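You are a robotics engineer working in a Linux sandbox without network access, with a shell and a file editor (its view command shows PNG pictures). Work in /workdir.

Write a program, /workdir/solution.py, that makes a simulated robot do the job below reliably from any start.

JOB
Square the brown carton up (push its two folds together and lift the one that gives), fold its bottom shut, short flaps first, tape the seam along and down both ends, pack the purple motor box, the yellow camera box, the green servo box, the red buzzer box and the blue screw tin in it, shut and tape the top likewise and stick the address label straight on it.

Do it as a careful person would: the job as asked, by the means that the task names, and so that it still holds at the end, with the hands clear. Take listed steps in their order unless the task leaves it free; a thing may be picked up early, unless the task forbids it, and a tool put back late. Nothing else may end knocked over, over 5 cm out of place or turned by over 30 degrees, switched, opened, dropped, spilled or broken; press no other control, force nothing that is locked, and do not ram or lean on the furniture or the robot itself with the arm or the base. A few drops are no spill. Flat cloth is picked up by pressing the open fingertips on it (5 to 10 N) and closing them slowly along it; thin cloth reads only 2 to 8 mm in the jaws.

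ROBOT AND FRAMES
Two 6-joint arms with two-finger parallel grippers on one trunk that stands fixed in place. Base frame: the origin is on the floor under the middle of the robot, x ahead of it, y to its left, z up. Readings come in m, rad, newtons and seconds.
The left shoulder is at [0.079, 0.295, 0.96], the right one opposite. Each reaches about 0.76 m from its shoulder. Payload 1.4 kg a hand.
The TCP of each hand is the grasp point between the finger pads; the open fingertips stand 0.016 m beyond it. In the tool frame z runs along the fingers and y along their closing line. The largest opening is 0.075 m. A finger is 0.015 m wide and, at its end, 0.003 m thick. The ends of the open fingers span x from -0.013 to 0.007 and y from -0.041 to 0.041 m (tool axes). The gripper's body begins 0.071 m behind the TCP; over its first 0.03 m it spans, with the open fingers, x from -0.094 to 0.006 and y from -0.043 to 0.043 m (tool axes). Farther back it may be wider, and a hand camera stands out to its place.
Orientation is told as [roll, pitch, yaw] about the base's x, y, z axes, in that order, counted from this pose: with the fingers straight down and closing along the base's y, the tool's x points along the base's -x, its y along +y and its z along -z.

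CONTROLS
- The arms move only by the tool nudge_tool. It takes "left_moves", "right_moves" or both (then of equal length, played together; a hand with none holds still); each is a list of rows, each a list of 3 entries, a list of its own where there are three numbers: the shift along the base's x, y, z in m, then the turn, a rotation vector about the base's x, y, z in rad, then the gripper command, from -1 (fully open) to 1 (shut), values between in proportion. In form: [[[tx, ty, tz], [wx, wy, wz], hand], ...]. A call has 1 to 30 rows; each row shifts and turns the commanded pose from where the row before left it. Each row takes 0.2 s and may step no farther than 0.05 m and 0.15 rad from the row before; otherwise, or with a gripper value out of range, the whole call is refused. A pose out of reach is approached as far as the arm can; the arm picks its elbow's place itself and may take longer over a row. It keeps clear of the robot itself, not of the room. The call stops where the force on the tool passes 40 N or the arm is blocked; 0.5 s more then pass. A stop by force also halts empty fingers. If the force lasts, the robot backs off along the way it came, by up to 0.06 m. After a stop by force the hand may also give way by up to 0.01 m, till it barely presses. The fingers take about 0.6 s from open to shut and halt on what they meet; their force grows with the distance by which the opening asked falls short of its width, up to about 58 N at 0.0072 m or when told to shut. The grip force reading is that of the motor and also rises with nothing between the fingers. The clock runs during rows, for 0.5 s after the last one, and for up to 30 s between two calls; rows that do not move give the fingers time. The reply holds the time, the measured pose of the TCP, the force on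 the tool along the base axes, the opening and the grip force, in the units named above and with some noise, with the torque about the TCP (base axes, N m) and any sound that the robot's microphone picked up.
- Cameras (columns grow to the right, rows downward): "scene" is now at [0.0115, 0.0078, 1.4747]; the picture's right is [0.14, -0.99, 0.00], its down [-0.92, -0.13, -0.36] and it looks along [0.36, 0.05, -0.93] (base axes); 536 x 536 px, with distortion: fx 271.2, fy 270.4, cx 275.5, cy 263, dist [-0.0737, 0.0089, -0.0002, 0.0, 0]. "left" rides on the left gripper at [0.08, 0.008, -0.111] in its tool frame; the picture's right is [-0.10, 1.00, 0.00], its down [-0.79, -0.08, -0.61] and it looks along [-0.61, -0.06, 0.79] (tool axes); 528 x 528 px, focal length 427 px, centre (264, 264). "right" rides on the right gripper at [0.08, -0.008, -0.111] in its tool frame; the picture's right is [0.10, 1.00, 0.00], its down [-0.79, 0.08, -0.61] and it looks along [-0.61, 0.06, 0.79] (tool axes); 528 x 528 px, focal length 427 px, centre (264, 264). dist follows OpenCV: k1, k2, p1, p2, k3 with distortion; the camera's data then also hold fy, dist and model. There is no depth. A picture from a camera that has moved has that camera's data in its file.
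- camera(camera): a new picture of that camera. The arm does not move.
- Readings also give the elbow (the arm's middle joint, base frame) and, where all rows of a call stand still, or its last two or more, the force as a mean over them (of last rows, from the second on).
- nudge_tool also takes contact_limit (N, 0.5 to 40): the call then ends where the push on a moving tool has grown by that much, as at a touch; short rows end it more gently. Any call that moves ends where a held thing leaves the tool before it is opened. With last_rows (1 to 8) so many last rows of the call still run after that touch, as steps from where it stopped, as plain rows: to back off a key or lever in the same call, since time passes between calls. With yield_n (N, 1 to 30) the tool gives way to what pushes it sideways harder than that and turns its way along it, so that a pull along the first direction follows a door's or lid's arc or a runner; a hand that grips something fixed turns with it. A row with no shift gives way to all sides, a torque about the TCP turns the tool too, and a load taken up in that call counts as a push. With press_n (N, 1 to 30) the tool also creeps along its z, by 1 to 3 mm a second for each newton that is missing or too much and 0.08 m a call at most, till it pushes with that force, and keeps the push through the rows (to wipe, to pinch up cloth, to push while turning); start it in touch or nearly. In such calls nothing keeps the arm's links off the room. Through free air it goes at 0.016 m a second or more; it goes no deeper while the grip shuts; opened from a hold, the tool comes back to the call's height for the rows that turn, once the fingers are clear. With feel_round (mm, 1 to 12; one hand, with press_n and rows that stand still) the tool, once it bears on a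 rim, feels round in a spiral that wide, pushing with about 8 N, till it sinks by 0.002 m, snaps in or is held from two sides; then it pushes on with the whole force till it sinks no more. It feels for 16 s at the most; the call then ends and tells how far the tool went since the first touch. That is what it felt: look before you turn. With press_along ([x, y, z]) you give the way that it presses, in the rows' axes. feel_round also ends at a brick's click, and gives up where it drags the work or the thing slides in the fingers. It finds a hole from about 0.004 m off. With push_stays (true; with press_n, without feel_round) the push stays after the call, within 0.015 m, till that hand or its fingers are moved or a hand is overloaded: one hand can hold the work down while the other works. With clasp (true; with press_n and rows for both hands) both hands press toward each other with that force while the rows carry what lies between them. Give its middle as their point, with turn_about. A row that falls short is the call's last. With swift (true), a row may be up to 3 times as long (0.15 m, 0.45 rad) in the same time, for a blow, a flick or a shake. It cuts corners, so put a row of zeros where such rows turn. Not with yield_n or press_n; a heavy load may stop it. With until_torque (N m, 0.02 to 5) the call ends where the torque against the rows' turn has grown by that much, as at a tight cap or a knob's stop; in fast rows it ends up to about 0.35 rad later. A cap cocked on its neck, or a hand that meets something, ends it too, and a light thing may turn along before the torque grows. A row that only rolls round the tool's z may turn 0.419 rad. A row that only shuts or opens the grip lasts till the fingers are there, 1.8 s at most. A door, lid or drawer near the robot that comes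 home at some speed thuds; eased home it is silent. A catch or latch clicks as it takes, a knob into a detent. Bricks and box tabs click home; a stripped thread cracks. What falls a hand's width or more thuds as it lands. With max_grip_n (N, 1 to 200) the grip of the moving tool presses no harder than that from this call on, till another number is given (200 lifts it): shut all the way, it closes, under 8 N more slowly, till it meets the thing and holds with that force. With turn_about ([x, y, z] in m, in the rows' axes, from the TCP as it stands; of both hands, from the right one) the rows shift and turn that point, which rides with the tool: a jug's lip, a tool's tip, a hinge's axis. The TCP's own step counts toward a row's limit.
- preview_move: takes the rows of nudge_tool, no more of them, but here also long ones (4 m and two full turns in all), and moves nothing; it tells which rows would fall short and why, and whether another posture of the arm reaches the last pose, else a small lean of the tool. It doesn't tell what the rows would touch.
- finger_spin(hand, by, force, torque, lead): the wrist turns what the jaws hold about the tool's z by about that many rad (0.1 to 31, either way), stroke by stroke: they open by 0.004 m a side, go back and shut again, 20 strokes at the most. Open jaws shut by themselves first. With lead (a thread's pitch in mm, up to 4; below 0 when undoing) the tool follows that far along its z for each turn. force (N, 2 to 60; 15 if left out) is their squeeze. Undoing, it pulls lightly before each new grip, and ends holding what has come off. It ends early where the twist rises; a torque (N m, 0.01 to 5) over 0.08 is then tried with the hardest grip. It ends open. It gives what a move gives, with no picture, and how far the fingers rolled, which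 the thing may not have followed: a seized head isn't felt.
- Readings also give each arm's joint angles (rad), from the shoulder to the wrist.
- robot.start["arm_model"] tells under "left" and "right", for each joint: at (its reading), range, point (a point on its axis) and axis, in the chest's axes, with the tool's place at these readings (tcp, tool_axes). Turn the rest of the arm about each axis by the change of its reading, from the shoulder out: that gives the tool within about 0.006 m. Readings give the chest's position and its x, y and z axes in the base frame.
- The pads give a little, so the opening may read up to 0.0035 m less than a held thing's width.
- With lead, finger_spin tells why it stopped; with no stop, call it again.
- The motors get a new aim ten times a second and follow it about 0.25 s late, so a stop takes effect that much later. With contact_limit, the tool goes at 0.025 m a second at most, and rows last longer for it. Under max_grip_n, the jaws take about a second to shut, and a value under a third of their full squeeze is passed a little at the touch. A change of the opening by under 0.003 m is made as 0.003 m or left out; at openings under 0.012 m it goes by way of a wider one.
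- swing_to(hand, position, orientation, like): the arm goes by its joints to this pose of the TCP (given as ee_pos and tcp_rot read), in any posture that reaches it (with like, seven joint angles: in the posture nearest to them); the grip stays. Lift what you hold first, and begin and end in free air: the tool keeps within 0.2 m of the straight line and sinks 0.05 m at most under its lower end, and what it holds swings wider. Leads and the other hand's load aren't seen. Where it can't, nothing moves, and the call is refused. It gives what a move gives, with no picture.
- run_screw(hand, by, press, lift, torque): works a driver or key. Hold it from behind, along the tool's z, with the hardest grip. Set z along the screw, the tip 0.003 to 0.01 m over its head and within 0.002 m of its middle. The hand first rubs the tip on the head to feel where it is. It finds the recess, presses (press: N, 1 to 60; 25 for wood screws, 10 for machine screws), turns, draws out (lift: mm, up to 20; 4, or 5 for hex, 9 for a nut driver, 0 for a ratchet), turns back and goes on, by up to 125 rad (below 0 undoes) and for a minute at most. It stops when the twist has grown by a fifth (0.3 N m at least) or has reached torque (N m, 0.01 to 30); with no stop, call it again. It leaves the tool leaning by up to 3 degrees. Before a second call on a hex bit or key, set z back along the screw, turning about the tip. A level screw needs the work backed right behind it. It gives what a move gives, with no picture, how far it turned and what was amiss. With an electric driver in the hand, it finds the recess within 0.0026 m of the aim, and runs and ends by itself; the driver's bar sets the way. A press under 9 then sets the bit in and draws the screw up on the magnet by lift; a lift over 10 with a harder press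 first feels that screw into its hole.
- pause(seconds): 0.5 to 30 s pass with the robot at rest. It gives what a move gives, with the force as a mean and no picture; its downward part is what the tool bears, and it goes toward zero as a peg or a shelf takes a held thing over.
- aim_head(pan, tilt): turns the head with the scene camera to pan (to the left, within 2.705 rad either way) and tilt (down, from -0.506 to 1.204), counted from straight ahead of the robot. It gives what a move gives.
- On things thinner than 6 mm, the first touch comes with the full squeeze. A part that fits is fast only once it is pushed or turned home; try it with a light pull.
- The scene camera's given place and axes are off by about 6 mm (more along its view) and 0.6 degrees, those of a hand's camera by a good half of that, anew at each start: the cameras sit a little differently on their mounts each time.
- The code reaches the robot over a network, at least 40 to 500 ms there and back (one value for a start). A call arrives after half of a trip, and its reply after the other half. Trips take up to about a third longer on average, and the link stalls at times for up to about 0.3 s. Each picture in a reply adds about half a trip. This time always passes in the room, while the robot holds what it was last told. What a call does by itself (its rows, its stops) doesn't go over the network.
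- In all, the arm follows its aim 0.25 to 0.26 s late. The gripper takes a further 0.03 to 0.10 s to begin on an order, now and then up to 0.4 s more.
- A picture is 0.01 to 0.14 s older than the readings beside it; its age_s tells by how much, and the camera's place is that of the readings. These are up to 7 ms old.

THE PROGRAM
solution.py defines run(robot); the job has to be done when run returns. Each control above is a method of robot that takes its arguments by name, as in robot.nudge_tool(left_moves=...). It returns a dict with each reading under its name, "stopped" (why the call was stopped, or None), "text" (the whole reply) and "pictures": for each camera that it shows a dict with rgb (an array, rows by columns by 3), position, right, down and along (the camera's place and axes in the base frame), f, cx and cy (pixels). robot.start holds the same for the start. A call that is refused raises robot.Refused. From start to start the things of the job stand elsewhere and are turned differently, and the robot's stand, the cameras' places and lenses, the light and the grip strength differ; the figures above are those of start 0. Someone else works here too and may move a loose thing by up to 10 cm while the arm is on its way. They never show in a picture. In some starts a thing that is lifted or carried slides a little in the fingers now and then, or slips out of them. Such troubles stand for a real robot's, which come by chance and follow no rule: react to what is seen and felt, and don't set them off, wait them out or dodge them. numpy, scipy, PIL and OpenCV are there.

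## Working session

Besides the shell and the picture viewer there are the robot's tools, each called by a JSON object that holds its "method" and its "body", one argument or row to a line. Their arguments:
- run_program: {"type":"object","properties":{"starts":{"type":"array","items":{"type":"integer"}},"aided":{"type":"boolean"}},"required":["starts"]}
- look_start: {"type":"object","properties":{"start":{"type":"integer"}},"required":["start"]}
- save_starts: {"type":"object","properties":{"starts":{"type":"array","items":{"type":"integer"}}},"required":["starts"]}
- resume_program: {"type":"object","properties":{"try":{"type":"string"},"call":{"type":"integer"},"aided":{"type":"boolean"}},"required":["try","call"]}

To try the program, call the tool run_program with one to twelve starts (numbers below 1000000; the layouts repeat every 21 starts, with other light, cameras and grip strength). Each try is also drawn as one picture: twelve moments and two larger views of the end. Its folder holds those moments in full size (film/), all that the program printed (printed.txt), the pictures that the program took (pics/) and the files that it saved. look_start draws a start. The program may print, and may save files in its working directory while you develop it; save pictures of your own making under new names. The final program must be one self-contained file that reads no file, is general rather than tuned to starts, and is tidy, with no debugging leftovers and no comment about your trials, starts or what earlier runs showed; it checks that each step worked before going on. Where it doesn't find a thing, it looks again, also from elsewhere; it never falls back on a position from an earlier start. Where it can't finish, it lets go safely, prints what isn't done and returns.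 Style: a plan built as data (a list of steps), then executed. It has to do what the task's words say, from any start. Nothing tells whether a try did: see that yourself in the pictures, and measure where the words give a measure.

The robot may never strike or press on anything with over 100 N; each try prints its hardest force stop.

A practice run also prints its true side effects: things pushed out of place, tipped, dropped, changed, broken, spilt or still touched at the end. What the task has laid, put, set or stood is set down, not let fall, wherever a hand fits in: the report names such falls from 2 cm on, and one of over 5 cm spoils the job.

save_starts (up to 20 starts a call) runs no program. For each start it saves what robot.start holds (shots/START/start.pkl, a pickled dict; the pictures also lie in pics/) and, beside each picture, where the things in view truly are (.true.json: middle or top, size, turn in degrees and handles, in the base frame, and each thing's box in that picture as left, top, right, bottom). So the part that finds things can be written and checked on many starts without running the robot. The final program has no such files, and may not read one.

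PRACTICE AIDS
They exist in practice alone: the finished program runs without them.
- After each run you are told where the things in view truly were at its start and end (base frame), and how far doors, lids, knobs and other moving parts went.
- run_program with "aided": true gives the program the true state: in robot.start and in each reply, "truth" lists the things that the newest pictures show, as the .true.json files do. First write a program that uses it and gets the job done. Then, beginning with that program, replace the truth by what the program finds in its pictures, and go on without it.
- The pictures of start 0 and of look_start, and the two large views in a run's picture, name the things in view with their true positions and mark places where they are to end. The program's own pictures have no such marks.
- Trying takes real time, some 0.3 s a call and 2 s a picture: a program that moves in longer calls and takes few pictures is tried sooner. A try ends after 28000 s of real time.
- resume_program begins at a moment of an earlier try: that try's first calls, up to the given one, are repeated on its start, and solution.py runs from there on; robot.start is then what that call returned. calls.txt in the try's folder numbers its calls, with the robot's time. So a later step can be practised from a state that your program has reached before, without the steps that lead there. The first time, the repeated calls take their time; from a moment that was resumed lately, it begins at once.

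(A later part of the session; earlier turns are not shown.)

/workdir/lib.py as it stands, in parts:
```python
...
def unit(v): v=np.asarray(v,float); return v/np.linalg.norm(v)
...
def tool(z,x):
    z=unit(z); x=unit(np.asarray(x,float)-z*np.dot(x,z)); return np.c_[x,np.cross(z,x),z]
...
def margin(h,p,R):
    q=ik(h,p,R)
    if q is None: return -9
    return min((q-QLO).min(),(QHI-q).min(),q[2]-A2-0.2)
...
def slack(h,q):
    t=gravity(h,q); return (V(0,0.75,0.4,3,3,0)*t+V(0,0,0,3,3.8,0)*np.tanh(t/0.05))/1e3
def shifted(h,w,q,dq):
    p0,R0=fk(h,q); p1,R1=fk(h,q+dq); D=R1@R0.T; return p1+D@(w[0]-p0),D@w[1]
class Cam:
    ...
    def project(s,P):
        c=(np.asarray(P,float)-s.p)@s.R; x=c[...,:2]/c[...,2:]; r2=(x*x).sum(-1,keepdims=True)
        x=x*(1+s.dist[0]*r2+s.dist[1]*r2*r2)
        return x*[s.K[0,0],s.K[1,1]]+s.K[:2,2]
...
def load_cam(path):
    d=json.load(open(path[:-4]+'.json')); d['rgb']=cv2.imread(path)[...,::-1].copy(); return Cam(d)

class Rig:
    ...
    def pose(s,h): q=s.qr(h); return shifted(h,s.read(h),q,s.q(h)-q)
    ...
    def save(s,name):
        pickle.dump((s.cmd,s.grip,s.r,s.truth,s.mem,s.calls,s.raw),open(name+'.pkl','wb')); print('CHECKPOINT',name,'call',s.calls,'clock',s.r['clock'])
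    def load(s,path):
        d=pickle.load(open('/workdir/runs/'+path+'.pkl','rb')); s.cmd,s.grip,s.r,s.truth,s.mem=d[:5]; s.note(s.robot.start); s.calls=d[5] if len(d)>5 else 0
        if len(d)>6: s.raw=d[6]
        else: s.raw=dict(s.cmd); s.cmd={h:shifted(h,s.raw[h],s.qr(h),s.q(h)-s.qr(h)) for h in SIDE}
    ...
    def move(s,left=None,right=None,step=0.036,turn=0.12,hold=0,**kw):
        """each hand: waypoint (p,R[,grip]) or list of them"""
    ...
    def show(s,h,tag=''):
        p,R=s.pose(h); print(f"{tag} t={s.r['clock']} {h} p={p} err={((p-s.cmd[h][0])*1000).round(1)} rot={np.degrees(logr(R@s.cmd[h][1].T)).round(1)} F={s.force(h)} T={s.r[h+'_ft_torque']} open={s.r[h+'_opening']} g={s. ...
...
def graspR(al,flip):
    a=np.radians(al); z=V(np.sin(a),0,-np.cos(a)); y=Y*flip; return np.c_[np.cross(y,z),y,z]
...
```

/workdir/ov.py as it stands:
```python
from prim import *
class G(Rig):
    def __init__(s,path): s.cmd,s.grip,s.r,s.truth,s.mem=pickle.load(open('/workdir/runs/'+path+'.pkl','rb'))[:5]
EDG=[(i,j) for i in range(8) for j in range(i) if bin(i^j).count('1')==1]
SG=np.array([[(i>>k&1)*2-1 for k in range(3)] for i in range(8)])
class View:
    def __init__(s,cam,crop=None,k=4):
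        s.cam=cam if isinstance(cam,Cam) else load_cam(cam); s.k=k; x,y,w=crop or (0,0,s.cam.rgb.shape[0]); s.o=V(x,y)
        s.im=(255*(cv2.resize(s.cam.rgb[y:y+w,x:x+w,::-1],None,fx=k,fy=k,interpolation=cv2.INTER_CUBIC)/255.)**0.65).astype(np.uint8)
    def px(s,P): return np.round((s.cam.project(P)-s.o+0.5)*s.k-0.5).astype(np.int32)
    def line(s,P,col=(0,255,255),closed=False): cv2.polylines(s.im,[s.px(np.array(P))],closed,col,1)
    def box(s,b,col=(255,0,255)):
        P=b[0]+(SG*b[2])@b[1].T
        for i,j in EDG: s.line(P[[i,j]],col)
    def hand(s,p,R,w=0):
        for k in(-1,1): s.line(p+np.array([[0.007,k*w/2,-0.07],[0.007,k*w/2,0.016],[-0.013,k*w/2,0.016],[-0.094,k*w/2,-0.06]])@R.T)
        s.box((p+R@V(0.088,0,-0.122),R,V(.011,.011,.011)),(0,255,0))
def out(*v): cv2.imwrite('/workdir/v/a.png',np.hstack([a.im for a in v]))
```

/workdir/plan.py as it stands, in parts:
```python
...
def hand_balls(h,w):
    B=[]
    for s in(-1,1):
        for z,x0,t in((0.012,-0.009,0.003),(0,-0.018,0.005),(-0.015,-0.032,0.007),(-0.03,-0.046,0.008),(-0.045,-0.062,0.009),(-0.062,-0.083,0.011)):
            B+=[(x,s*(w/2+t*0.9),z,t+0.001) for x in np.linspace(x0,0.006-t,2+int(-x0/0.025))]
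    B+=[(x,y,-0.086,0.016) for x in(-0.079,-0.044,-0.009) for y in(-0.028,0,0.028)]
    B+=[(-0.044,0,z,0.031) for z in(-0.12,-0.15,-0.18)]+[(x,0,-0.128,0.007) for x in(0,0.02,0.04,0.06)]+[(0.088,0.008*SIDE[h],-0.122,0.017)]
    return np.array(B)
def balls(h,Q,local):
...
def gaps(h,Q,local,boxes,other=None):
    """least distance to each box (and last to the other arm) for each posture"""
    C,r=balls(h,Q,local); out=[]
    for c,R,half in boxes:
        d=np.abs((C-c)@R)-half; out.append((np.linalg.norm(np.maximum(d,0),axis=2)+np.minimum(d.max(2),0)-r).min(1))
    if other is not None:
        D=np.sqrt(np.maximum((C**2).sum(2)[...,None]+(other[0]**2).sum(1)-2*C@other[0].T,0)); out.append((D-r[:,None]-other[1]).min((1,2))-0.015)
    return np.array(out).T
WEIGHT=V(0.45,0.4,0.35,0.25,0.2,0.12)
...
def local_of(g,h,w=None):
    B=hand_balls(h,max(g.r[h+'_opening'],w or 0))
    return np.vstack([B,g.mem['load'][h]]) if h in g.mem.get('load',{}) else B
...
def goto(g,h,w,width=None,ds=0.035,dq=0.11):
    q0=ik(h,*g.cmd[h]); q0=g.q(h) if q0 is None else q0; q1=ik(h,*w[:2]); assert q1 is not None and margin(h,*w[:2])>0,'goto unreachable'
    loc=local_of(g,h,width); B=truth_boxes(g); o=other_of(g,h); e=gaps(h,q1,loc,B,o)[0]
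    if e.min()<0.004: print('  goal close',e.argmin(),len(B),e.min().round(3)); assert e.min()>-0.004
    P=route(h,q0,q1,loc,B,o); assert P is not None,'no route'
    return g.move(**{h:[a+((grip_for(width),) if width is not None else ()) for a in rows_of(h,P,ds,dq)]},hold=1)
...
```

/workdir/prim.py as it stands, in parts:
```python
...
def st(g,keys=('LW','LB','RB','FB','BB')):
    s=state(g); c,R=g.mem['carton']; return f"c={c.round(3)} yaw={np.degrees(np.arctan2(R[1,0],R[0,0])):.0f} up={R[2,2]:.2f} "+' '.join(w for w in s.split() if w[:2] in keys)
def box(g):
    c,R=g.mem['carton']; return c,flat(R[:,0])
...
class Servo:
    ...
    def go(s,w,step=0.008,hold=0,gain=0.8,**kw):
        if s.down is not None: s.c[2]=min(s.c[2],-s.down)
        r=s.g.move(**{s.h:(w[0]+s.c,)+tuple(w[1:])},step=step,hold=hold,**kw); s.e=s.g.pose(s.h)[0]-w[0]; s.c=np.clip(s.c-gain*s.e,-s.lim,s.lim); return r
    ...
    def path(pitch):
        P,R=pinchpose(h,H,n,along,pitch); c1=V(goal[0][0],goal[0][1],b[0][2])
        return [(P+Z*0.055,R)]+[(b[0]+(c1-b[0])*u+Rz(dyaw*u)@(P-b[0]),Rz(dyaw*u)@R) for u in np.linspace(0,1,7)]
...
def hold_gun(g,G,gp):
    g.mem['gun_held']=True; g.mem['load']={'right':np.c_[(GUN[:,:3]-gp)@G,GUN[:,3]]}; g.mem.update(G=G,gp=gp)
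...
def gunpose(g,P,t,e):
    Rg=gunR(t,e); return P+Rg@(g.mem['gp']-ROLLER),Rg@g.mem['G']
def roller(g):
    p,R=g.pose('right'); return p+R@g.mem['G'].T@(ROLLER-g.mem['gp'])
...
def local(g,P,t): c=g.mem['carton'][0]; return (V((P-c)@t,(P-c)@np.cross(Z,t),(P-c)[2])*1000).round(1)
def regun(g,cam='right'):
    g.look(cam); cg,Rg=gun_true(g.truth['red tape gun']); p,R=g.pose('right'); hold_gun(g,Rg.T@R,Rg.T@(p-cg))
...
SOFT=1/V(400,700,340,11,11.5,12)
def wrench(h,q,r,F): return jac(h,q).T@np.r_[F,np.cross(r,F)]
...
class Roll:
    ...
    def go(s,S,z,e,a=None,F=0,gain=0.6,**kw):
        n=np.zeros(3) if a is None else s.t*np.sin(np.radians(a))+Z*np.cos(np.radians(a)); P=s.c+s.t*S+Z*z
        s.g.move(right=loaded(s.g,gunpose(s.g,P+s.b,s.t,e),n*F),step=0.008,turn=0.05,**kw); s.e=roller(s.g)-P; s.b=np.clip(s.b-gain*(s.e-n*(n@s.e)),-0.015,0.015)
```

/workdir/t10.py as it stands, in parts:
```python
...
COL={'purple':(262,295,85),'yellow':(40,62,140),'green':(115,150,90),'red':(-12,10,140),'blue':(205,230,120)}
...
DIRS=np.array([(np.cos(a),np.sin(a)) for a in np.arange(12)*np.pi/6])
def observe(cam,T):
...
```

View /workdir/v/a.png

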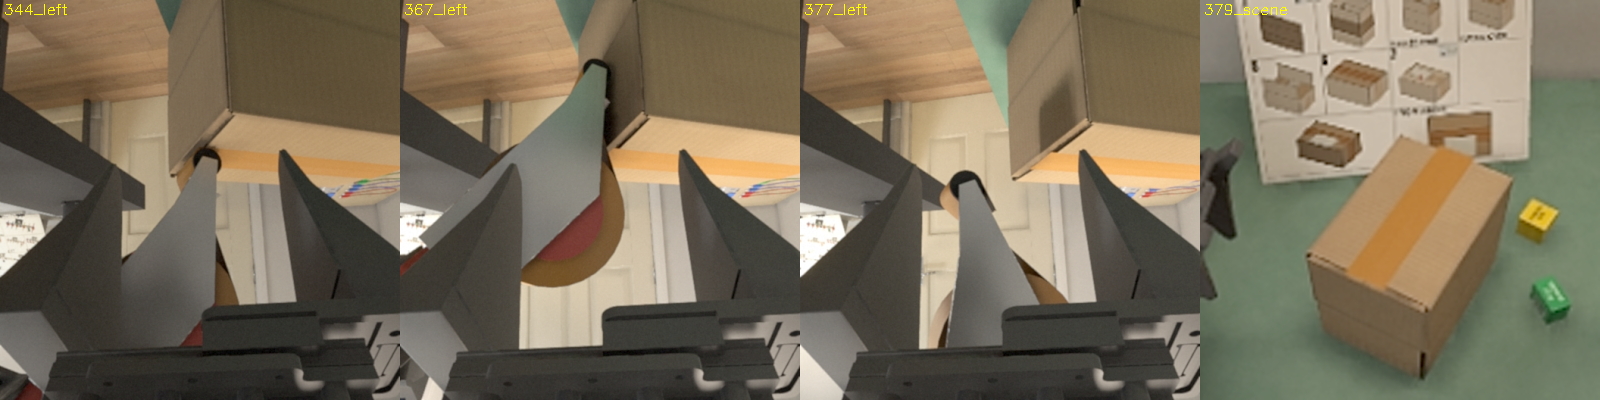

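```bash
cd /workdir; cat > t16.py <<'EOF'
from ov import *
g=G('059_start4/a'); g.mem['G']=graspR(20,-1); g.mem['gp']=V(-0.053,-0.018,0.005); hold_gun(g,g.mem['G'],g.mem['gp'])
locR=np.vstack([hand_balls('right',0.022),g.mem['load']['right']]); locL=hand_balls('left',0.0); locA=hand_balls('left',0.04)
P1=[(-.135,-.055,78),(-.122,0.0,78),(-.11,.011,76),(-.07,.011,76)]; P2=[(0,.011,65),(.05,.011,55),(.11,.011,42),(.124,-.055,40),(.13,-.055,60),(.155,-.055,76)]
def rpath(c,t,P):
    Q=[]
    for s,z,e in P:
        w=gunpose(g,c+t*s+Z*z,t,e)
        if margin('right',*w)<0.08: return None
        Q.append(ik('right',*w))
    return np.array(Q)
def best(c,t,Q,pts,loc,both=False):
    C,r=balls('right',Q,locR); oth=(C.reshape(-1,3),np.tile(r,len(Q))); n=np.cross(t,Z); out=[]; cand=[]
    for s,l in pts:
        for pitch in(0,15,30,45,55):
            for az in range(-120,121,30) if pitch else[0]:
                d=Rz(az)@-t; z=-Z+d*np.tan(np.radians(pitch))
                for roll in range(0,360,45):
                    R=tool(z,Rz(roll)@t)
                    if both:
                        if abs(unit(z)@n)>0.01 or roll%180: continue
                    w=at(c+t*s+n*l,R,V(0,0,0.018))
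                    if margin('left',*w)>0.08: cand.append((ik('left',*w),(s,l,pitch,az,roll)))
    if not cand: return None
    gp=gaps('left',[a[0] for a in cand],loc,[(c-Z*0.06,np.c_[t,np.cross(Z,t),Z],V(.113,.078,.058))],oth); sc=np.where(gp[:,0]>-0.004,gp[:,1],-1); i=sc.argmax(); return round(sc[i]*1000),cand[i][1]
for psi in(105,120,135,150,165,180):
  for cc in((0.42,0.0),(0.48,0.0),(0.45,0.08),(0.45,-0.06)):
    t=Rz(psi)@X; o=[]
    for top in(0.908,0.836):
        c=V(*cc,top); Q1,Q2=rpath(c,t,P1),rpath(c,t,P2)
        if Q1 is None or Q2 is None: o=None; break
        o.append((best(c,t,Q1,[(0.09,0)],locA,True),best(c,t,Q2[2:],[(s,0.06) for s in(-0.09,-0.04,0.02)],locL)))
    if o: print(psi,cc,o)
EOF
time python t16.py
```

```text
105 (0.45, -0.06) [((125, (0.09, 0, 55, 0, 0)), (-56, (0.02, 0.06, 30, 30, 315))), ((125, (0.09, 0, 55, 0, 0)), (-43, (0.02, 0.06, 30, 30, 135)))]
120 (0.42, 0.0) [((125, (0.09, 0, 55, 0, 0)), (-45, (0.02, 0.06, 30, -30, 135))), ((125, (0.09, 0, 55, 0, 0)), (-44, (0.02, 0.06, 55, -30, 90)))]
120 (0.48, 0.0) [((125, (0.09, 0, 55, 0, 0)), (-49, (0.02, 0.06, 55, 0, 90))), ((125, (0.09, 0, 55, 0, 0)), (-36, (0.02, 0.06, 45, 0, 135)))]
120 (0.45, -0.06) [((125, (0.09, 0, 55, 0, 0)), (-21, (0.02, 0.06, 30, 0, 135))), ((125, (0.09, 0, 55, 0, 0)), (-13, (0.02, 0.06, 45, -30, 315)))]
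135 (0.42, 0.0) [((125, (0.09, 0, 55, 0, 0)), (6, (0.02, 0.06, 55, -30, 0))), ((125, (0.09, 0, 55, 0, 0)), (11, (0.02, 0.06, 55, -30, 0)))]
135 (0.48, 0.0) [((125, (0.09, 0, 55, 0, 0)), (-2, (0.02, 0.06, 55, -30, 0))), ((125, (0.09, 0, 55, 0, 0)), (13, (0.02, 0.06, 55, -30, 0)))]
135 (0.45, 0.08) [((125, (0.09, 0, 55, 0, 0)), (-29, (0.02, 0.06, 30, 0, 135))), ((125, (0.09, 0, 55, 0, 0)), (-28, (0.02, 0.06, 55, -30, 315)))]
135 (0.45, -0.06) [((125, (0.09, 0, 55, 0, 0)), (20, (0.02, 0.06, 55, -30, 0))), ((125, (0.09, 0, 55, 0, 0)), (20, (0.02, 0.06, 55, -30, 0)))]
150 (0.42, 0.0) [((125, (0.09, 0, 55, 0, 0)), (49, (-0.09, 0.06, 55, -60, 45))), ((125, (0.09, 0, 55, 0, 0)), (48, (0.02, 0.06, 55, -60, 0)))]
150 (0.48, 0.0) [((125, (0.09, 0, 55, 0, 0)), (39, (0.02, 0.06, 55, -60, 45))), ((125, (0.09, 0, 55, 0, 0)), (46, (0.02, 0.06, 55, -60, 45)))]
150 (0.45, 0.08) [((125, (0.09, 0, 55, 0, 0)), (10, (0.02, 0.06, 55, -30, 0))), ((125, (0.09, 0, 55, 0, 0)), (19, (0.02, 0.06, 55, -30, 0)))]
150 (0.45, -0.06) [((125, (0.09, 0, 55, 0, 0)), (70, (-0.04, 0.06, 55, -60, 0))), ((125, (0.09, 0, 55, 0, 0)), (70, (-0.04, 0.06, 55, -60, 0)))]
165 (0.42, 0.0) [((125, (0.09, 0, 55, 0, 0)), (107, (-0.09, 0.06, 55, -60, 315))), ((125, (0.09, 0, 55, 0, 0)), (115, (-0.09, 0.06, 30, -90, 90)))]
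165 (0.48, 0.0) [((125, (0.09, 0, 55, 0, 0)), (104, (-0.09, 0.06, 55, -60, 315))), ((125, (0.09, 0, 55, 0, 0)), (104, (-0.09, 0.06, 55, -60, 315)))]
165 (0.45, 0.08) [((125, (0.09, 0, 55, 0, 0)), (61, (-0.09, 0.06, 55, -60, 45))), ((125, (0.09, 0, 55, 0, 0)), (63, (-0.04, 0.06, 55, -60, 0)))]
165 (0.45, -0.06) [((125, (0.09, 0, 55, 0, 0)), (107, (-0.09, 0.06, 55, -60, 315))), ((125, (0.09, 0, 55, 0, 0)), (107, (-0.09, 0.06, 55, -60, 315)))]
real	0m3.797s
user	0m3.480s
sys	0m0.460s
```

```bash
cd /workdir; cat >> prim.py <<'EOF'
def sidehold(g,c,t):
    """left fingertip pose on the top, clear of the gun's way"""
    n=np.cross(t,Z); Q=[ik('right',*gunpose(g,c+t*s+Z*(0.0475+z),t,e)) for s,z,e in[(0,.011,65),(.05,.011,55),(.11,.011,42),(.124,-.055,40),(.13,-.055,60),(.145,-.055,74)]]
    C,r=balls('right',[q for q in Q if q is not None],local_of(g,'right')); oth=(C.reshape(-1,3),np.tile(r,len(C))); cand=[]
    for s in(-0.06,-0.03,0):
        for pitch in(30,40,50):
            for az in range(-100,1,20):
                for roll in range(0,360,30):
                    w=at(c+t*s+n*0.055+Z*0.0475,tool(-Z+Rz(az)@-t*np.tan(np.radians(pitch)),Rz(roll)@t),V(0,0,0.018))
                    if min(margin('left',*w),margin('left',w[0]+Z*0.03,w[1]))>0.1: cand.append((ik('left',*w),w,(s,pitch,az,roll)))
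    gp=gaps('left',[a[0] for a in cand],hand_balls('left',0),[(c,np.c_[t,-n,Z],V(.113,.078,.046))],oth)
    sc=np.where(gp[:,0]>-0.003,np.minimum(gp[:,1],0.06),-1)-0.02*np.array([np.linalg.norm((a[0]-g.q('left'))*WEIGHT) for a in cand]); i=sc.argmax(); print('sidehold',cand[i][2],gp[i]); return cand[i][1]
def pressed(h,w,F,r=V(0,0,0.018)):
    q=ik(h,*w[:2]); return fk(h,q-SOFT*wrench(h,q,w[1]@r,F))+tuple(w[2:])
EOF
cat > solution.py <<'EOF'
import sys; sys.path.insert(0,'/workdir')
from prim import *
def run(robot):
    g=Rig(robot); g.load('058_start4/a'); c,t=box(g); regun(g); r=Roll(g,c,t)
    def info(tag): print(tag,local(g,roller(g),t),(r.b*1000).round(),st(g,()))
    w=sidehold(g,c,t); goto(g,'left',(w[0]+Z*0.03,w[1]),0); g.move(left=w,step=0.01); g.move(left=pressed('left',w,Z*8),step=0.004,turn=0.03,hold=2); g.show('left'); print(g.pose('left')[0]-w[0]); g.save('a')
    for S,e in((0.03,62),(0.055,54),(0.08,47),(0.10,42)): r.go(S,0.0595,e,0,2.5); info(S)
    r.go(0.11,0.0595,40,0,2); info(0)
    for a in(20,45,70,90): r.go(0.112+0.012*np.sin(np.radians(a)),0.047+0.012*np.cos(np.radians(a)),38,a,2); info(a)
    for k,z in enumerate((0.04,0.03,0.02,0.01,0,-0.01)): r.go(0.124,z,38,90,3); info(z)
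    g.save('b')
    for e in(46,54,60,68,76): r.go(0.124+max(0,e-55)*0.0012,-0.01,e,90,2); info(e)
    p,R=g.cmd['right']; g.move(right=[(p+t*0.05,R),(p+t*0.05+Z*0.09,R)],step=0.01)
    g.move(left=(w[0]+Z*0.03,w[1])); goto(g,'right',gunpose(g,V(0.5,-0.3,0.9),t,50)); print(st(g)); g.save('c')
EOF
```

```text
(no output)
```

{"method": "resume_program", "body": {
  "try": "058_start4",
  "call": 278,
  "aided": true
}}

```text
start 4: the program crashed; ended at 324 s after 1 calls; force stops 0; side effects: pc gun is still touched; picture: runs/063_start4/film.png
truly, at the start (base frame, m): brown carton middle [0.453, 0.122, 0.742], turned -90.0 degrees; purple motor box middle [0.457, 0.342, 0.764], turned 11.0 degrees; brown carton inside top [0.414, 0.122, 0.818], turned -90.0 degrees; yellow camera box middle [0.638, -0.199, 0.758], turned -35.0 degrees; green servo box middle [0.503, -0.2, 0.757], turned -158.0 degrees; red buzzer box middle [0.374, 0.324, 0.753], turned 97.0 degrees; blue screw tin middle [0.631, -0.108, 0.756], turned -2.0 degrees; address label middle [0.608, 0.371, 0.815], turned -114.0 degrees; brown carton left bottom flap middle [0.373, 0.157, 0.748], turned to 0.0 degrees (shut 90.0, open 0.0); brown carton front bottom flap middle [0.37, 0.122, 0.742], turned to 0.0 degrees (shut 90.0, open 0.0); brown carton left wall middle [0.453, 0.157, 0.748], turned to 2.0 degrees (shut 90.0, open 0.0); brown carton left top flap middle [0.533, 0.158, 0.748], turned to 0.0 degrees (shut 90.0, open 0.0); red tape gun middle [0.534, -0.318, 0.769], turned 3.0 degrees; brown carton front top flap middle [0.537, 0.122, 0.742], turned to 0.0 degrees (shut 90.0, open 0.0); brown carton back bottom flap middle [0.37, -0.028, 0.751], turned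 to 0.0 degrees (shut 90.0, open 0.0); brown carton back wall middle [0.454, -0.028, 0.751], turned to 178.0 degrees (shut 90.0, open 0.0)
truly, at the end (base frame, m): brown carton middle [0.447, -0.056, 0.861], turned -31.0 degrees; purple motor box middle [0.457, 0.342, 0.764], turned 11.0 degrees; brown carton inside top [0.486, 0.01, 0.901], turned -31.0 degrees; yellow camera box middle [0.638, -0.199, 0.758], turned -35.0 degrees; green servo box middle [0.503, -0.2, 0.757], turned -158.0 degrees; red buzzer box middle [0.374, 0.324, 0.753], turned 97.0 degrees; blue screw tin middle [0.631, -0.108, 0.756], turned -2.0 degrees; address label middle [0.608, 0.371, 0.815], turned -114.0 degrees; red tape gun middle [0.474, 0.022, 1.073], turned -28.0 degrees; brown carton back bottom flap middle [0.505, 0.044, 0.908], turned to 88.3 degrees (shut 90.0, open 0.0); brown carton back wall middle [0.525, 0.077, 0.861], turned to 89.7 degrees (shut 90.0, open 0.0); brown carton right bottom flap middle [0.549, -0.028, 0.901], turned to 93.3 degrees (shut 90.0, open 0.0); brown carton left bottom flap middle [0.423, 0.049, 0.902], turned to 92.0 degrees (shut 90.0, open 0.0); brown carton front bottom flap middle [0.466, -0.023, 0.908], turned to 88.7 degrees (shut 90.0, open 0.0); brown carton right wall middle [0.582, -0.047, 0.861], turned to 90.3 degrees (shut 90.0, open 0.0); brown carton back top flap middle [0.524, 0.076, 0.778], turned to 1.1 degrees (shut 90.0, open 0.0)
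truly, parts that move: brown carton left bottom flap turns from 90 (shut) to 0 (open) degrees: 0 at the start, 0 to 92 on the way, 92 at the end; brown carton front bottom flap turns from 90 (shut) to 0 (open) degrees: 0 at the start, 0 to 88.7 on the way, 88.7 at the end; brown carton left wall turns from 90 (shut) to 0 (open) degrees: 2 at the start, 2 to 2 on the way, 2 at the end; brown carton left top flap turns from 90 (shut) to 0 (open) degrees: 0 at the start, 0 to 0 on the way, 0 at the end; brown carton front top flap turns from 90 (shut) to 0 (open) degrees: 0 at the start, 0 to 0 on the way, 0 at the end; brown carton back bottom flap turns from 90 (shut) to 0 (open) degrees: 0 at the start, 0 to 88.3 on the way, 88.3 at the end; brown carton back wall turns from 90 (shut) to 0 (open) degrees: 178 at the start, 89.7 to 178 on the way, 89.7 at the end; brown carton right bottom flap turns from 90 (shut) to 0 (open) degrees: 93.3 at the start, 93.3 to 93.3 on the way, 93.3 at the end
sidehold (-0.03, 50, -40, 0) [-0.0017  0.0115]
  goal close 21 21 -0.014
Traceback (most recent call last):
  File "solution.py", line 6, in run
    w=sidehold(g,c,t); goto(g,'left',(w[0]+Z*0.03,w[1]),0); g.move(left=w,step=0.01); g.move(left=pressed('left',w,Z*8),step=0.004,turn=0.03,hold=2); g.show('left'); print(g.pose('left')[0]-w[0]); g.save('a')
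                       ~~~~^^^^^^^^^^^^^^^^^^^^^^^^^^^^^^^
  File "/workdir/plan.py", line 95, in goto
    if e.min()<0.004: print('  goal close',e.argmin(),len(B),e.min().round(3)); assert e.min()>-0.004
                                                                                       ^^^^^^^^^^^^^^
AssertionError
```

```bash
cd /workdir; CROP=170,110,200 python see.py 4 400 6:7 15:16 20:21 -1: 
```

```text
/workdir/runs/063_start4 2 pics
```

View /workdir/v/a.png

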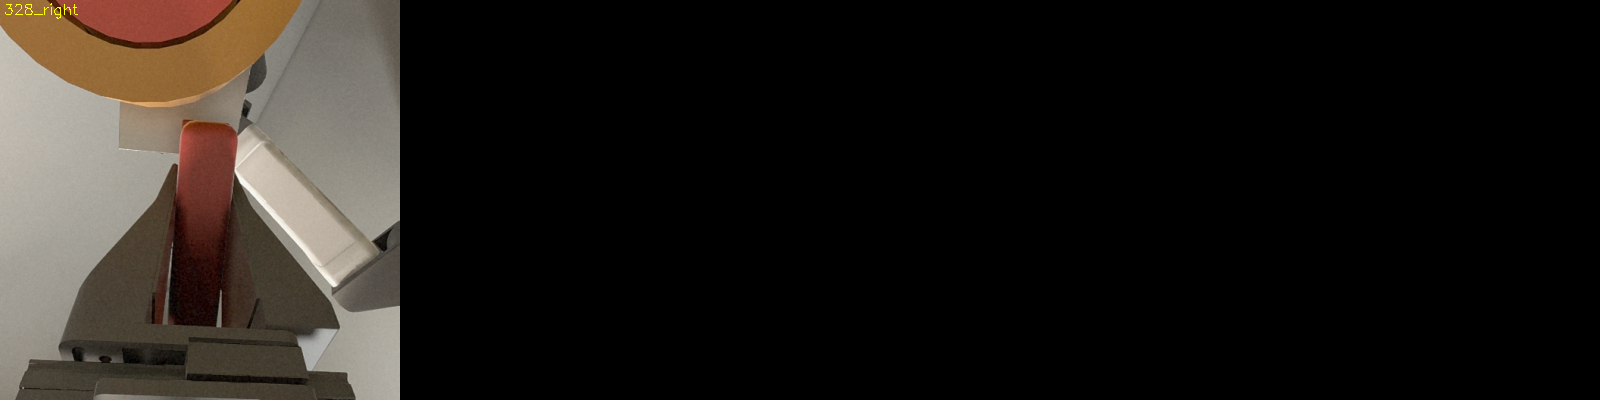

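```bash
cd /workdir; sed -i 's/w=sidehold(g,c,t); goto/g.hand("left",0); w=sidehold(g,c,t); goto/' solution.py; sed -i 's/c+t\*s+n\*0.055+Z\*0.0475/c+t*s+n*0.062+Z*0.0475/' prim.py
```

```text
(no output)
```

{"method": "resume_program", "body": {
  "try": "058_start4",
  "call": 278,
  "aided": true
}}

```text
start 4: the program ran to its end; ended at 369 s after 49 calls; force stops 0; side effects: pc gun is still touched; picture: runs/064_start4/film.png
truly, at the start (base frame, m): brown carton middle [0.453, 0.122, 0.742], turned -90.0 degrees; purple motor box middle [0.457, 0.342, 0.764], turned 11.0 degrees; brown carton inside top [0.414, 0.122, 0.818], turned -90.0 degrees; yellow camera box middle [0.638, -0.199, 0.758], turned -35.0 degrees; green servo box middle [0.503, -0.2, 0.757], turned -158.0 degrees; red buzzer box middle [0.374, 0.324, 0.753], turned 97.0 degrees; blue screw tin middle [0.631, -0.108, 0.756], turned -2.0 degrees; address label middle [0.608, 0.371, 0.815], turned -114.0 degrees; brown carton left bottom flap middle [0.373, 0.157, 0.748], turned to 0.0 degrees (shut 90.0, open 0.0); brown carton front bottom flap middle [0.37, 0.122, 0.742], turned to 0.0 degrees (shut 90.0, open 0.0); brown carton left wall middle [0.453, 0.157, 0.748], turned to 2.0 degrees (shut 90.0, open 0.0); brown carton left top flap middle [0.533, 0.158, 0.748], turned to 0.0 degrees (shut 90.0, open 0.0); red tape gun middle [0.534, -0.318, 0.769], turned 3.0 degrees; brown carton front top flap middle [0.537, 0.122, 0.742], turned to 0.0 degrees (shut 90.0, open 0.0); brown carton back bottom flap middle [0.37, -0.028, 0.751], turned to 0.0 degrees (shut 90.0, open 0.0); brown carton back wall middle [0.454, -0.028, 0.751], turned to 178.0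 degrees (shut 90.0, open 0.0)
truly, at the end (base frame, m): brown carton middle [0.456, -0.06, 0.861], turned -29.0 degrees; purple motor box middle [0.457, 0.342, 0.764], turned 11.0 degrees; brown carton inside top [0.494, 0.008, 0.901], turned -29.0 degrees; yellow camera box middle [0.638, -0.199, 0.758], turned -35.0 degrees; green servo box middle [0.503, -0.2, 0.757], turned -158.0 degrees; red buzzer box middle [0.374, 0.324, 0.753], turned 97.0 degrees; blue screw tin middle [0.631, -0.108, 0.756], turned -2.0 degrees; address label middle [0.608, 0.371, 0.815], turned -114.0 degrees; brown carton back bottom flap middle [0.512, 0.042, 0.908], turned to 88.3 degrees (shut 90.0, open 0.0); red tape gun middle [0.441, -0.28, 1.02], turned -37.0 degrees; brown carton back wall middle [0.53, 0.075, 0.861], turned to 89.7 degrees (shut 90.0, open 0.0); brown carton left bottom flap middle [0.429, 0.044, 0.902], turned to 91.9 degrees (shut 90.0, open 0.0); brown carton right bottom flap middle [0.557, -0.028, 0.901], turned to 93.3 degrees (shut 90.0, open 0.0); brown carton front bottom flap middle [0.475, -0.026, 0.908], turned to 88.4 degrees (shut 90.0, open 0.0); brown carton left wall middle [0.396, 0.062, 0.861], turned to 90.3 degrees (shut 90.0, open 0.0); brown carton right wall middle [0.591, -0.047, 0.861], turned to 90.3 degrees (shut 90.0, open 0.0)
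truly, parts that move: brown carton left bottom flap turns from 90 (shut) to 0 (open) degrees: 0 at the start, 0 to 92 on the way, 91.9 at the end; brown carton front bottom flap turns from 90 (shut) to 0 (open) degrees: 0 at the start, 0 to 88.7 on the way, 88.4 at the end; brown carton left wall turns from 90 (shut) to 0 (open) degrees: 2 at the start, 2 to 90.3 on the way, 90.3 at the end; brown carton left top flap turns from 90 (shut) to 0 (open) degrees: 0 at the start, 0 to 1 on the way, 1 at the end; brown carton front top flap turns from 90 (shut) to 0 (open) degrees: 0 at the start, 0 to 1 on the way, 0.7 at the end; brown carton back bottom flap turns from 90 (shut) to 0 (open) degrees: 0 at the start, 0 to 88.4 on the way, 88.3 at the end; brown carton back wall turns from 90 (shut) to 0 (open) degrees: 178 at the start, 89.7 to 178 on the way, 89.7 at the end; brown carton right bottom flap turns from 90 (shut) to 0 (open) degrees: 93.3 at the start, 93.3 to 93.3 on the way, 93.3 at the end
sidehold (0, 50, -60, 60) [-0.003   0.0143]
 t=332.9 left p=[0.5203 0.0845 0.9119] err=[-0.7 -3.9 10.5] rot=[-3.2  1.2  0. ] F=[ 4.1 -0.6  4.9] T=[-0.11, 0.09, 0.0] open=0.0 g=27.3
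[ 0.0024  0.0066 -0.0084]
CHECKPOINT a call 283 clock 332.9
  SOUND heard rip
0.03 [29.5 -4.  60.7] [-1. -2.  0.] c=[0.486 0.011 0.861] yaw=149 up=-1.00 
  SOUND heard rip, rip
0.055 [54.8  0.1 62.6] [-1. -2.  0.] c=[0.486 0.011 0.861] yaw=149 up=-1.00 
0.08 [80.2  0.8 62.9] [-1. -1.  0.] c=[0.486 0.01  0.861] yaw=149 up=-1.00 
0.1 [98.8  0.3 64.3] [-2. -1.  0.] c=[0.486 0.011 0.861] yaw=149 up=-1.00 
0 [112.2  -0.   63.1] [-0. -1.  0.] c=[0.486 0.011 0.861] yaw=149 up=-1.00 
  SOUND heard snap, rip
20 [124.3   3.9  48.1] [ 6. -3.  2.] c=[0.486 0.01  0.861] yaw=149 up=-1.00 
45 [122.    1.4  49.1] [ 9. -3.  5.] c=[0.486 0.01  0.861] yaw=149 up=-1.00 
70 [120.3  -1.5  51.8] [ 8. -3.  4.] c=[0.486 0.01  0.861] yaw=149 up=-1.00 
90 [115.1  -3.6  56.8] [ 7. -5. -2.] c=[0.486 0.01  0.861] yaw=149 up=-1.00 
0.04 [112.2  -8.2  56.6] [  5.  -9. -12.] c=[0.487 0.01  0.861] yaw=150 up=-1.00 
0.03 [111.  -12.4  54.7] [  1. -15. -15.] c=[0.492 0.009 0.861] yaw=150 up=-1.00 
0.02 [115.7 -13.8  53.8] [ -4. -15. -15.] c=[0.492 0.009 0.861] yaw=150 up=-1.00 
0.01 [117.2 -16.4  53. ] [ -9. -15. -15.] c=[0.493 0.009 0.861] yaw=150 up=-1.00 
0 [123.3   9.8   4.5] [ -7. -11. -15.] c=[0.493 0.008 0.861] yaw=151 up=-1.00 
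-0.01 [123.4  22.5 -21.9] [-0.  0. -8.] c=[0.493 0.008 0.861] yaw=151 up=-1.00 
CHECKPOINT b call 313 clock 352.8
46 [123.2   1.8 -14. ] [-0.  0. -5.] c=[0.493 0.008 0.861] yaw=151 up=-1.00 
  SOUND heard snap
54 [124.9  -4.8  -8.5] [-2. -3. -6.] c=[0.493 0.008 0.861] yaw=151 up=-1.00 
60 [129.   -5.7  -6.1] [-4. -6. -9.] c=[0.493 0.008 0.861] yaw=151 up=-1.00 
68 [136.   -6.5  -5.4] [ -6. -10. -11.] c=[0.493 0.008 0.861] yaw=151 up=-1.00 
76 [146.1  -9.5  -3.2] [-10. -15. -15.] c=[0.493 0.008 0.861] yaw=151 up=-1.00 
c=[0.493 0.008 0.861] yaw=151 up=-1.00 LW=90 BB=88 LB=92 RB=93 FB=88
CHECKPOINT c call 327 clock 368.4
```

```bash
cd /workdir; CROP=170,110,200 python see.py 4 400 6:7 15:16 20:21 -1: 
```

```text
/workdir/runs/064_start4 23 pics
```

View /workdir/v/a.png

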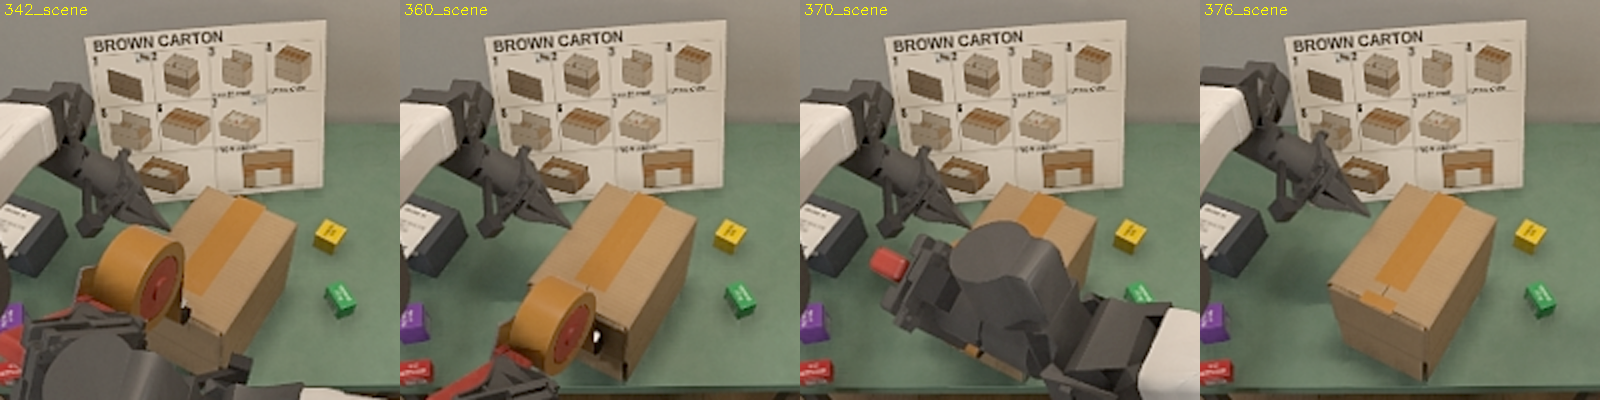

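```bash
cd /workdir; ls runs/026*/pics runs/027*/pics runs/029*/pics runs/030*/pics | grep -v json | tr '\n' ' '; python - <<'EOF'
import cv2,numpy as np
def c(f,x,y,w,k): im=cv2.imread(f)[y:y+w,x:x+w]; return (255*(cv2.resize(im,(k,k),interpolation=cv2.INTER_CUBIC)/255.)**0.7).astype(np.uint8)
cv2.imwrite('v/a.png',np.vstack([np.hstack([c('runs/059_start4/pics/331_left.png',330,170,150,520),c('runs/059_start4/pics/342_left.png',190,150,150,520),c('runs/059_start4/pics/349_left.png',160,120,150,520)]),np.hstack([c('runs/060_start4/pics/374_left.png',120,80,150,520),c('runs/058_start4/pics/314_left.png',220,80,150,520),c('runs/055_start4/pics/260_left.png',0,230,150,520)])]))
EOF
```

```text
runs/026_start4/pics: 000_left.png 000_right.png 000_scene.png 003_right.png 007_right.png 010_right.png 014_right.png 017_right.png 021_right.png  runs/027_start4/pics: 000_left.png 000_right.png 000_scene.png 003_right.png 007_right.png 009_right.png 010_scene.png 012_left.png 015_left.png 017_left.png 020_left.png 022_left.png 023_scene.png  runs/029_start4/pics: 032_scene.png 038_left.png 039_scene.png 041_left.png 043_left.png 046_left.png 048_left.png 050_left.png 051_scene.png  runs/030_start4/pics: 053_scene.png 054_left.png 056_left.png 058_left.png 061_left.png 063_left.png 064_scene.png 066_left.png 068_left.png 071_left.png 072_scene.png 
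```

View /workdir/v/a.png

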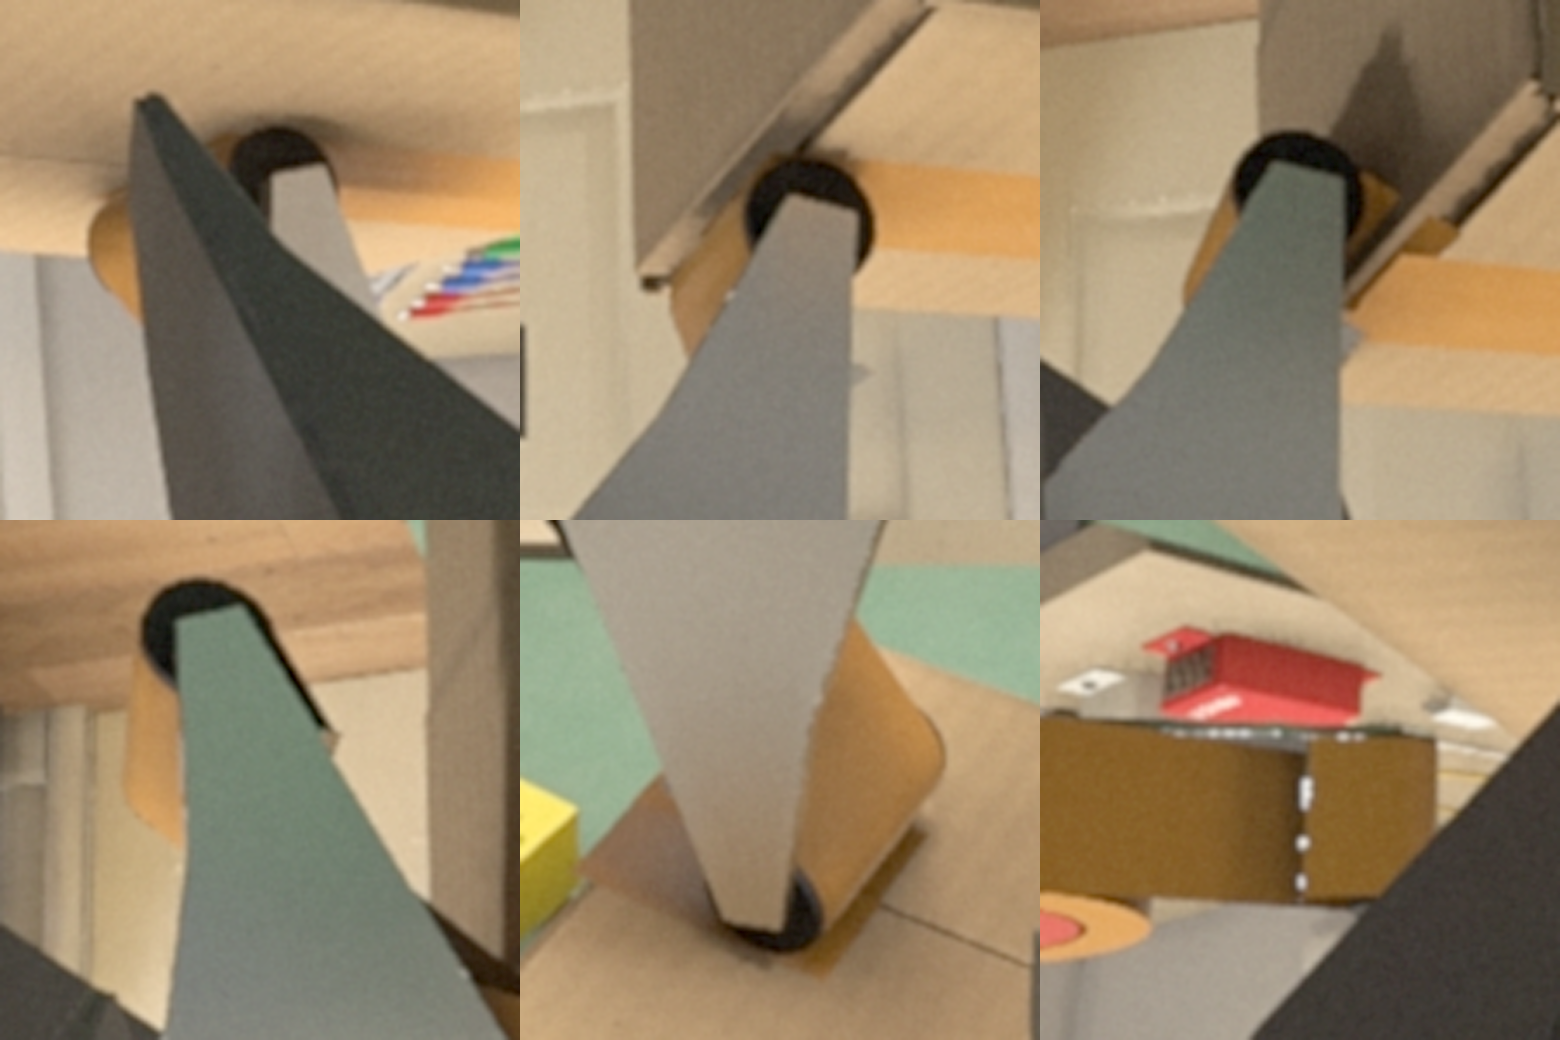

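```bash
cd /workdir; cat >> ov.py <<'EOF'
def fixed(path,g=None):
    cam=load_cam(path); c=path[:-4].split('_')[-1]; d=json.load(open(path[:-4]+'.json'))
    if c!='scene':
        a=CAMA[c]; Rc=Rot.align_vectors([a,unit([-0.79,-0.08*SIDE[c],-0.61])],[Z,Y])[0].as_matrix(); R=cam.R@Rc.T; q=ik(c,cam.p-R@CAMP[c],R); cam.p,cam.R=shifted(c,(cam.p,cam.R),q,OFF4[c]+slack(c,q))
    cam.p=cam.p+cam.R@MOUNT4[c][:3]; cam.R=cam.R@rv(MOUNT4[c][3:]); return cam
EOF
python - <<'EOF'
from ov import *
c=V(0.486,0.0105,0.861); t=Rz(149.3)@X; n=np.cross(t,Z); Rb=np.c_[t,-n,Z]
vs=[]
for f,crop,S,z,lat,e in(('342',(190,150,150),106.3,63.8,2,45),('349',(160,120,150),128.1,41.3,7.9,44),('358',(160,60,150),126.1,-3.5,10.5,44)):
    cam=fixed(f'runs/059_start4/pics/{f}_left.png'); v=View(cam,crop,k=3); v.box((c,Rb,V(.1135,.078,.0465)))
    for side_ in(-0.025,0.025):
        P=c+t*S/1e3+Z*z/1e3-n*lat/1e3+n*side_; v.line([P+0.0105*(t*np.cos(a)+Z*np.sin(a)) for a in np.linspace(0,6.3,20)])
    vs.append(v)
out(*vs); print(cam.p,(cam.p-c)@Rb)
EOF
```

```text
[0.436  0.3216 0.9981] [ 0.2018 -0.242   0.1371]
```

View /workdir/v/a.png

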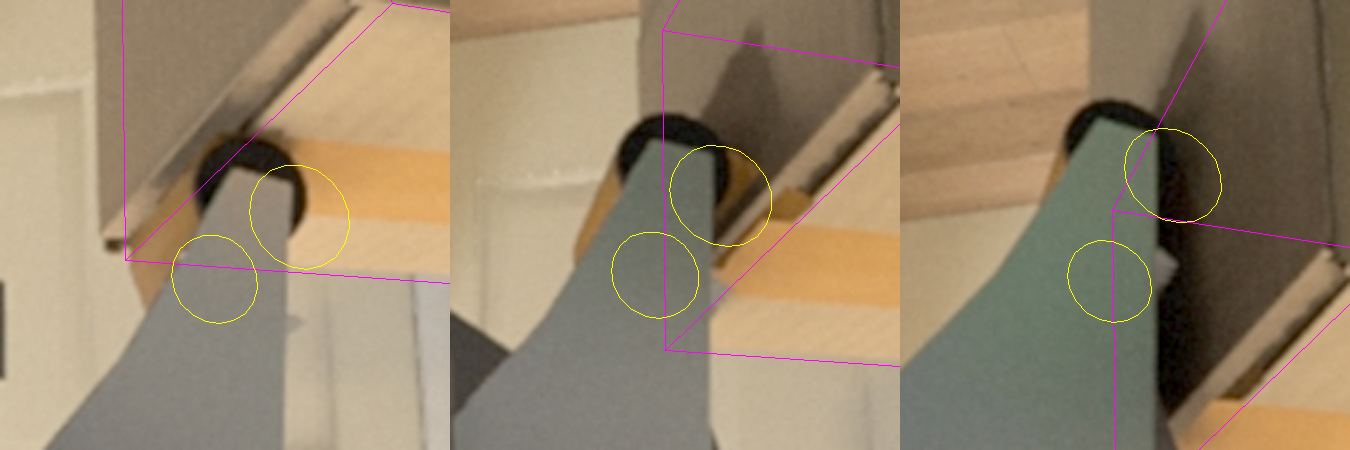

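```bash
cd /workdir; cat > t17.py <<'EOF'
from t10 import *
def cal(d):
    h=d[0]; cam=Cam.__new__(Cam); cam.__dict__.update(d[1].__dict__)
    if h!='scene': cam.p,cam.R=shifted(h,(cam.p,cam.R),d[3],OFF4[h]+slack(h,d[3]))
    cam.p=cam.p+cam.R@MOUNT4[h][:3]; cam.R=cam.R@rv(MOUNT4[h][3:]); return cam
D=pickle.load(open('runs/052_start4/cal.pkl','rb'))[0]+pickle.load(open('runs/053_start4/cal.pkl','rb'))[0]
T=[t for t in D[0][2] if 'size' in t and 'centre' in t]
for h in('left','right','scene'):
    C=[cal(d) for d in D if d[0]==h]; O=[observe(c,T) for c in C]
    for col in COL:
        E=[(c,o) for c,oo in zip(C,O) for o in oo if o[2]==col]
        if len(E)<3: continue
        s=least_squares(lambda x:np.r_[np.concatenate([(c.project(o[0]+x[:3])@DIRS.T).max(0)-o[1]-x[3] for c,o in E]),x[:3]*100],np.zeros(4),loss='cauchy',f_scale=1.5,x_scale=[.01,.01,.01,1])
        print(h,col,len(E),(s.x[:3]*1000).round(1),s.x[3].round(1),np.median(abs(s.fun)).round(2))
d=pickle.load(open('runs/059_start4/a.pkl','rb'))
for n,t in d[3].items():
    if 'carton' in n and 'pivot' in t: print(n[13:],t['centre'],t['pivot'],t['axis'],t['now'])
print(d[4]['carton'])
EOF
python t17.py
```

```text
left purple 8 [-11.3  -1.9  -3.8] 2.4 1.17
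left yellow 22 [-13.    0.8  -4.8] 1.5 1.11
left green 9 [-10.8  -2.   -5.1] 0.9 1.06
left red 9 [-10.9  -1.7  -3.2] 2.0 1.04
left blue 26 [-10.3  -0.9  -5.9] 1.7 1.04
right purple 17 [-15.1  -2.    1.3] 1.6 1.34
right yellow 8 [-12.   -0.6  -9.9] 1.3 2.29
right green 3 [-11.   -2.3  -6.9] 0.6 1.16
right red 12 [-14.1  -2.9   4.5] 1.6 1.3
right blue 18 [-11.2  -0.   -7.1] 2.0 1.6
scene yellow 7 [-6.7 -0.1 -9.3] 0.3 0.43
scene green 7 [-8.1 -1.2 -7.1] 0.3 0.38
left bottom flap [0.423, 0.049, 0.902] [0.39, 0.068, 0.903] [0.51, 0.86, 0.0] 92.0
front bottom flap [0.466, -0.023, 0.908] [0.447, -0.056, 0.907] [-0.86, 0.51, 0.0] 88.6
left wall [0.39, 0.068, 0.861] [0.429, 0.132, 0.861] [0.0, 0.0, 1.0] 90.3
left top flap [0.39, 0.068, 0.782] [0.39, 0.068, 0.82] [-0.51, -0.86, 0.0] 1.0
front top flap [0.447, -0.055, 0.778] [0.447, -0.056, 0.816] [0.86, -0.51, 0.0] 0.8
back bottom flap [0.505, 0.044, 0.908] [0.525, 0.077, 0.907] [0.86, -0.51, 0.0] 88.4
back wall [0.525, 0.077, 0.861] [0.618, 0.019, 0.861] [0.0, 0.0, 1.0] 89.7
right wall [0.582, -0.047, 0.861] [0.542, -0.111, 0.861] [0.0, 0.0, 1.0] 90.3
right top flap [0.584, -0.05, 0.782] [0.584, -0.05, 0.82] [0.54, 0.84, 0.0] -0.0
back top flap [0.524, 0.076, 0.778] [0.525, 0.077, 0.816] [-0.86, 0.51, 0.0] 1.0
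right bottom flap [0.549, -0.028, 0.901] [0.582, -0.047, 0.903] [-0.51, -0.86, 0.0] 93.3
(array([0.4861, 0.0108, 0.8614]), array([[-0.8606,  0.5093, -0.    ],
       [ 0.5093,  0.8606, -0.0006],
       [-0.0003, -0.0005, -1.    ]]))
```

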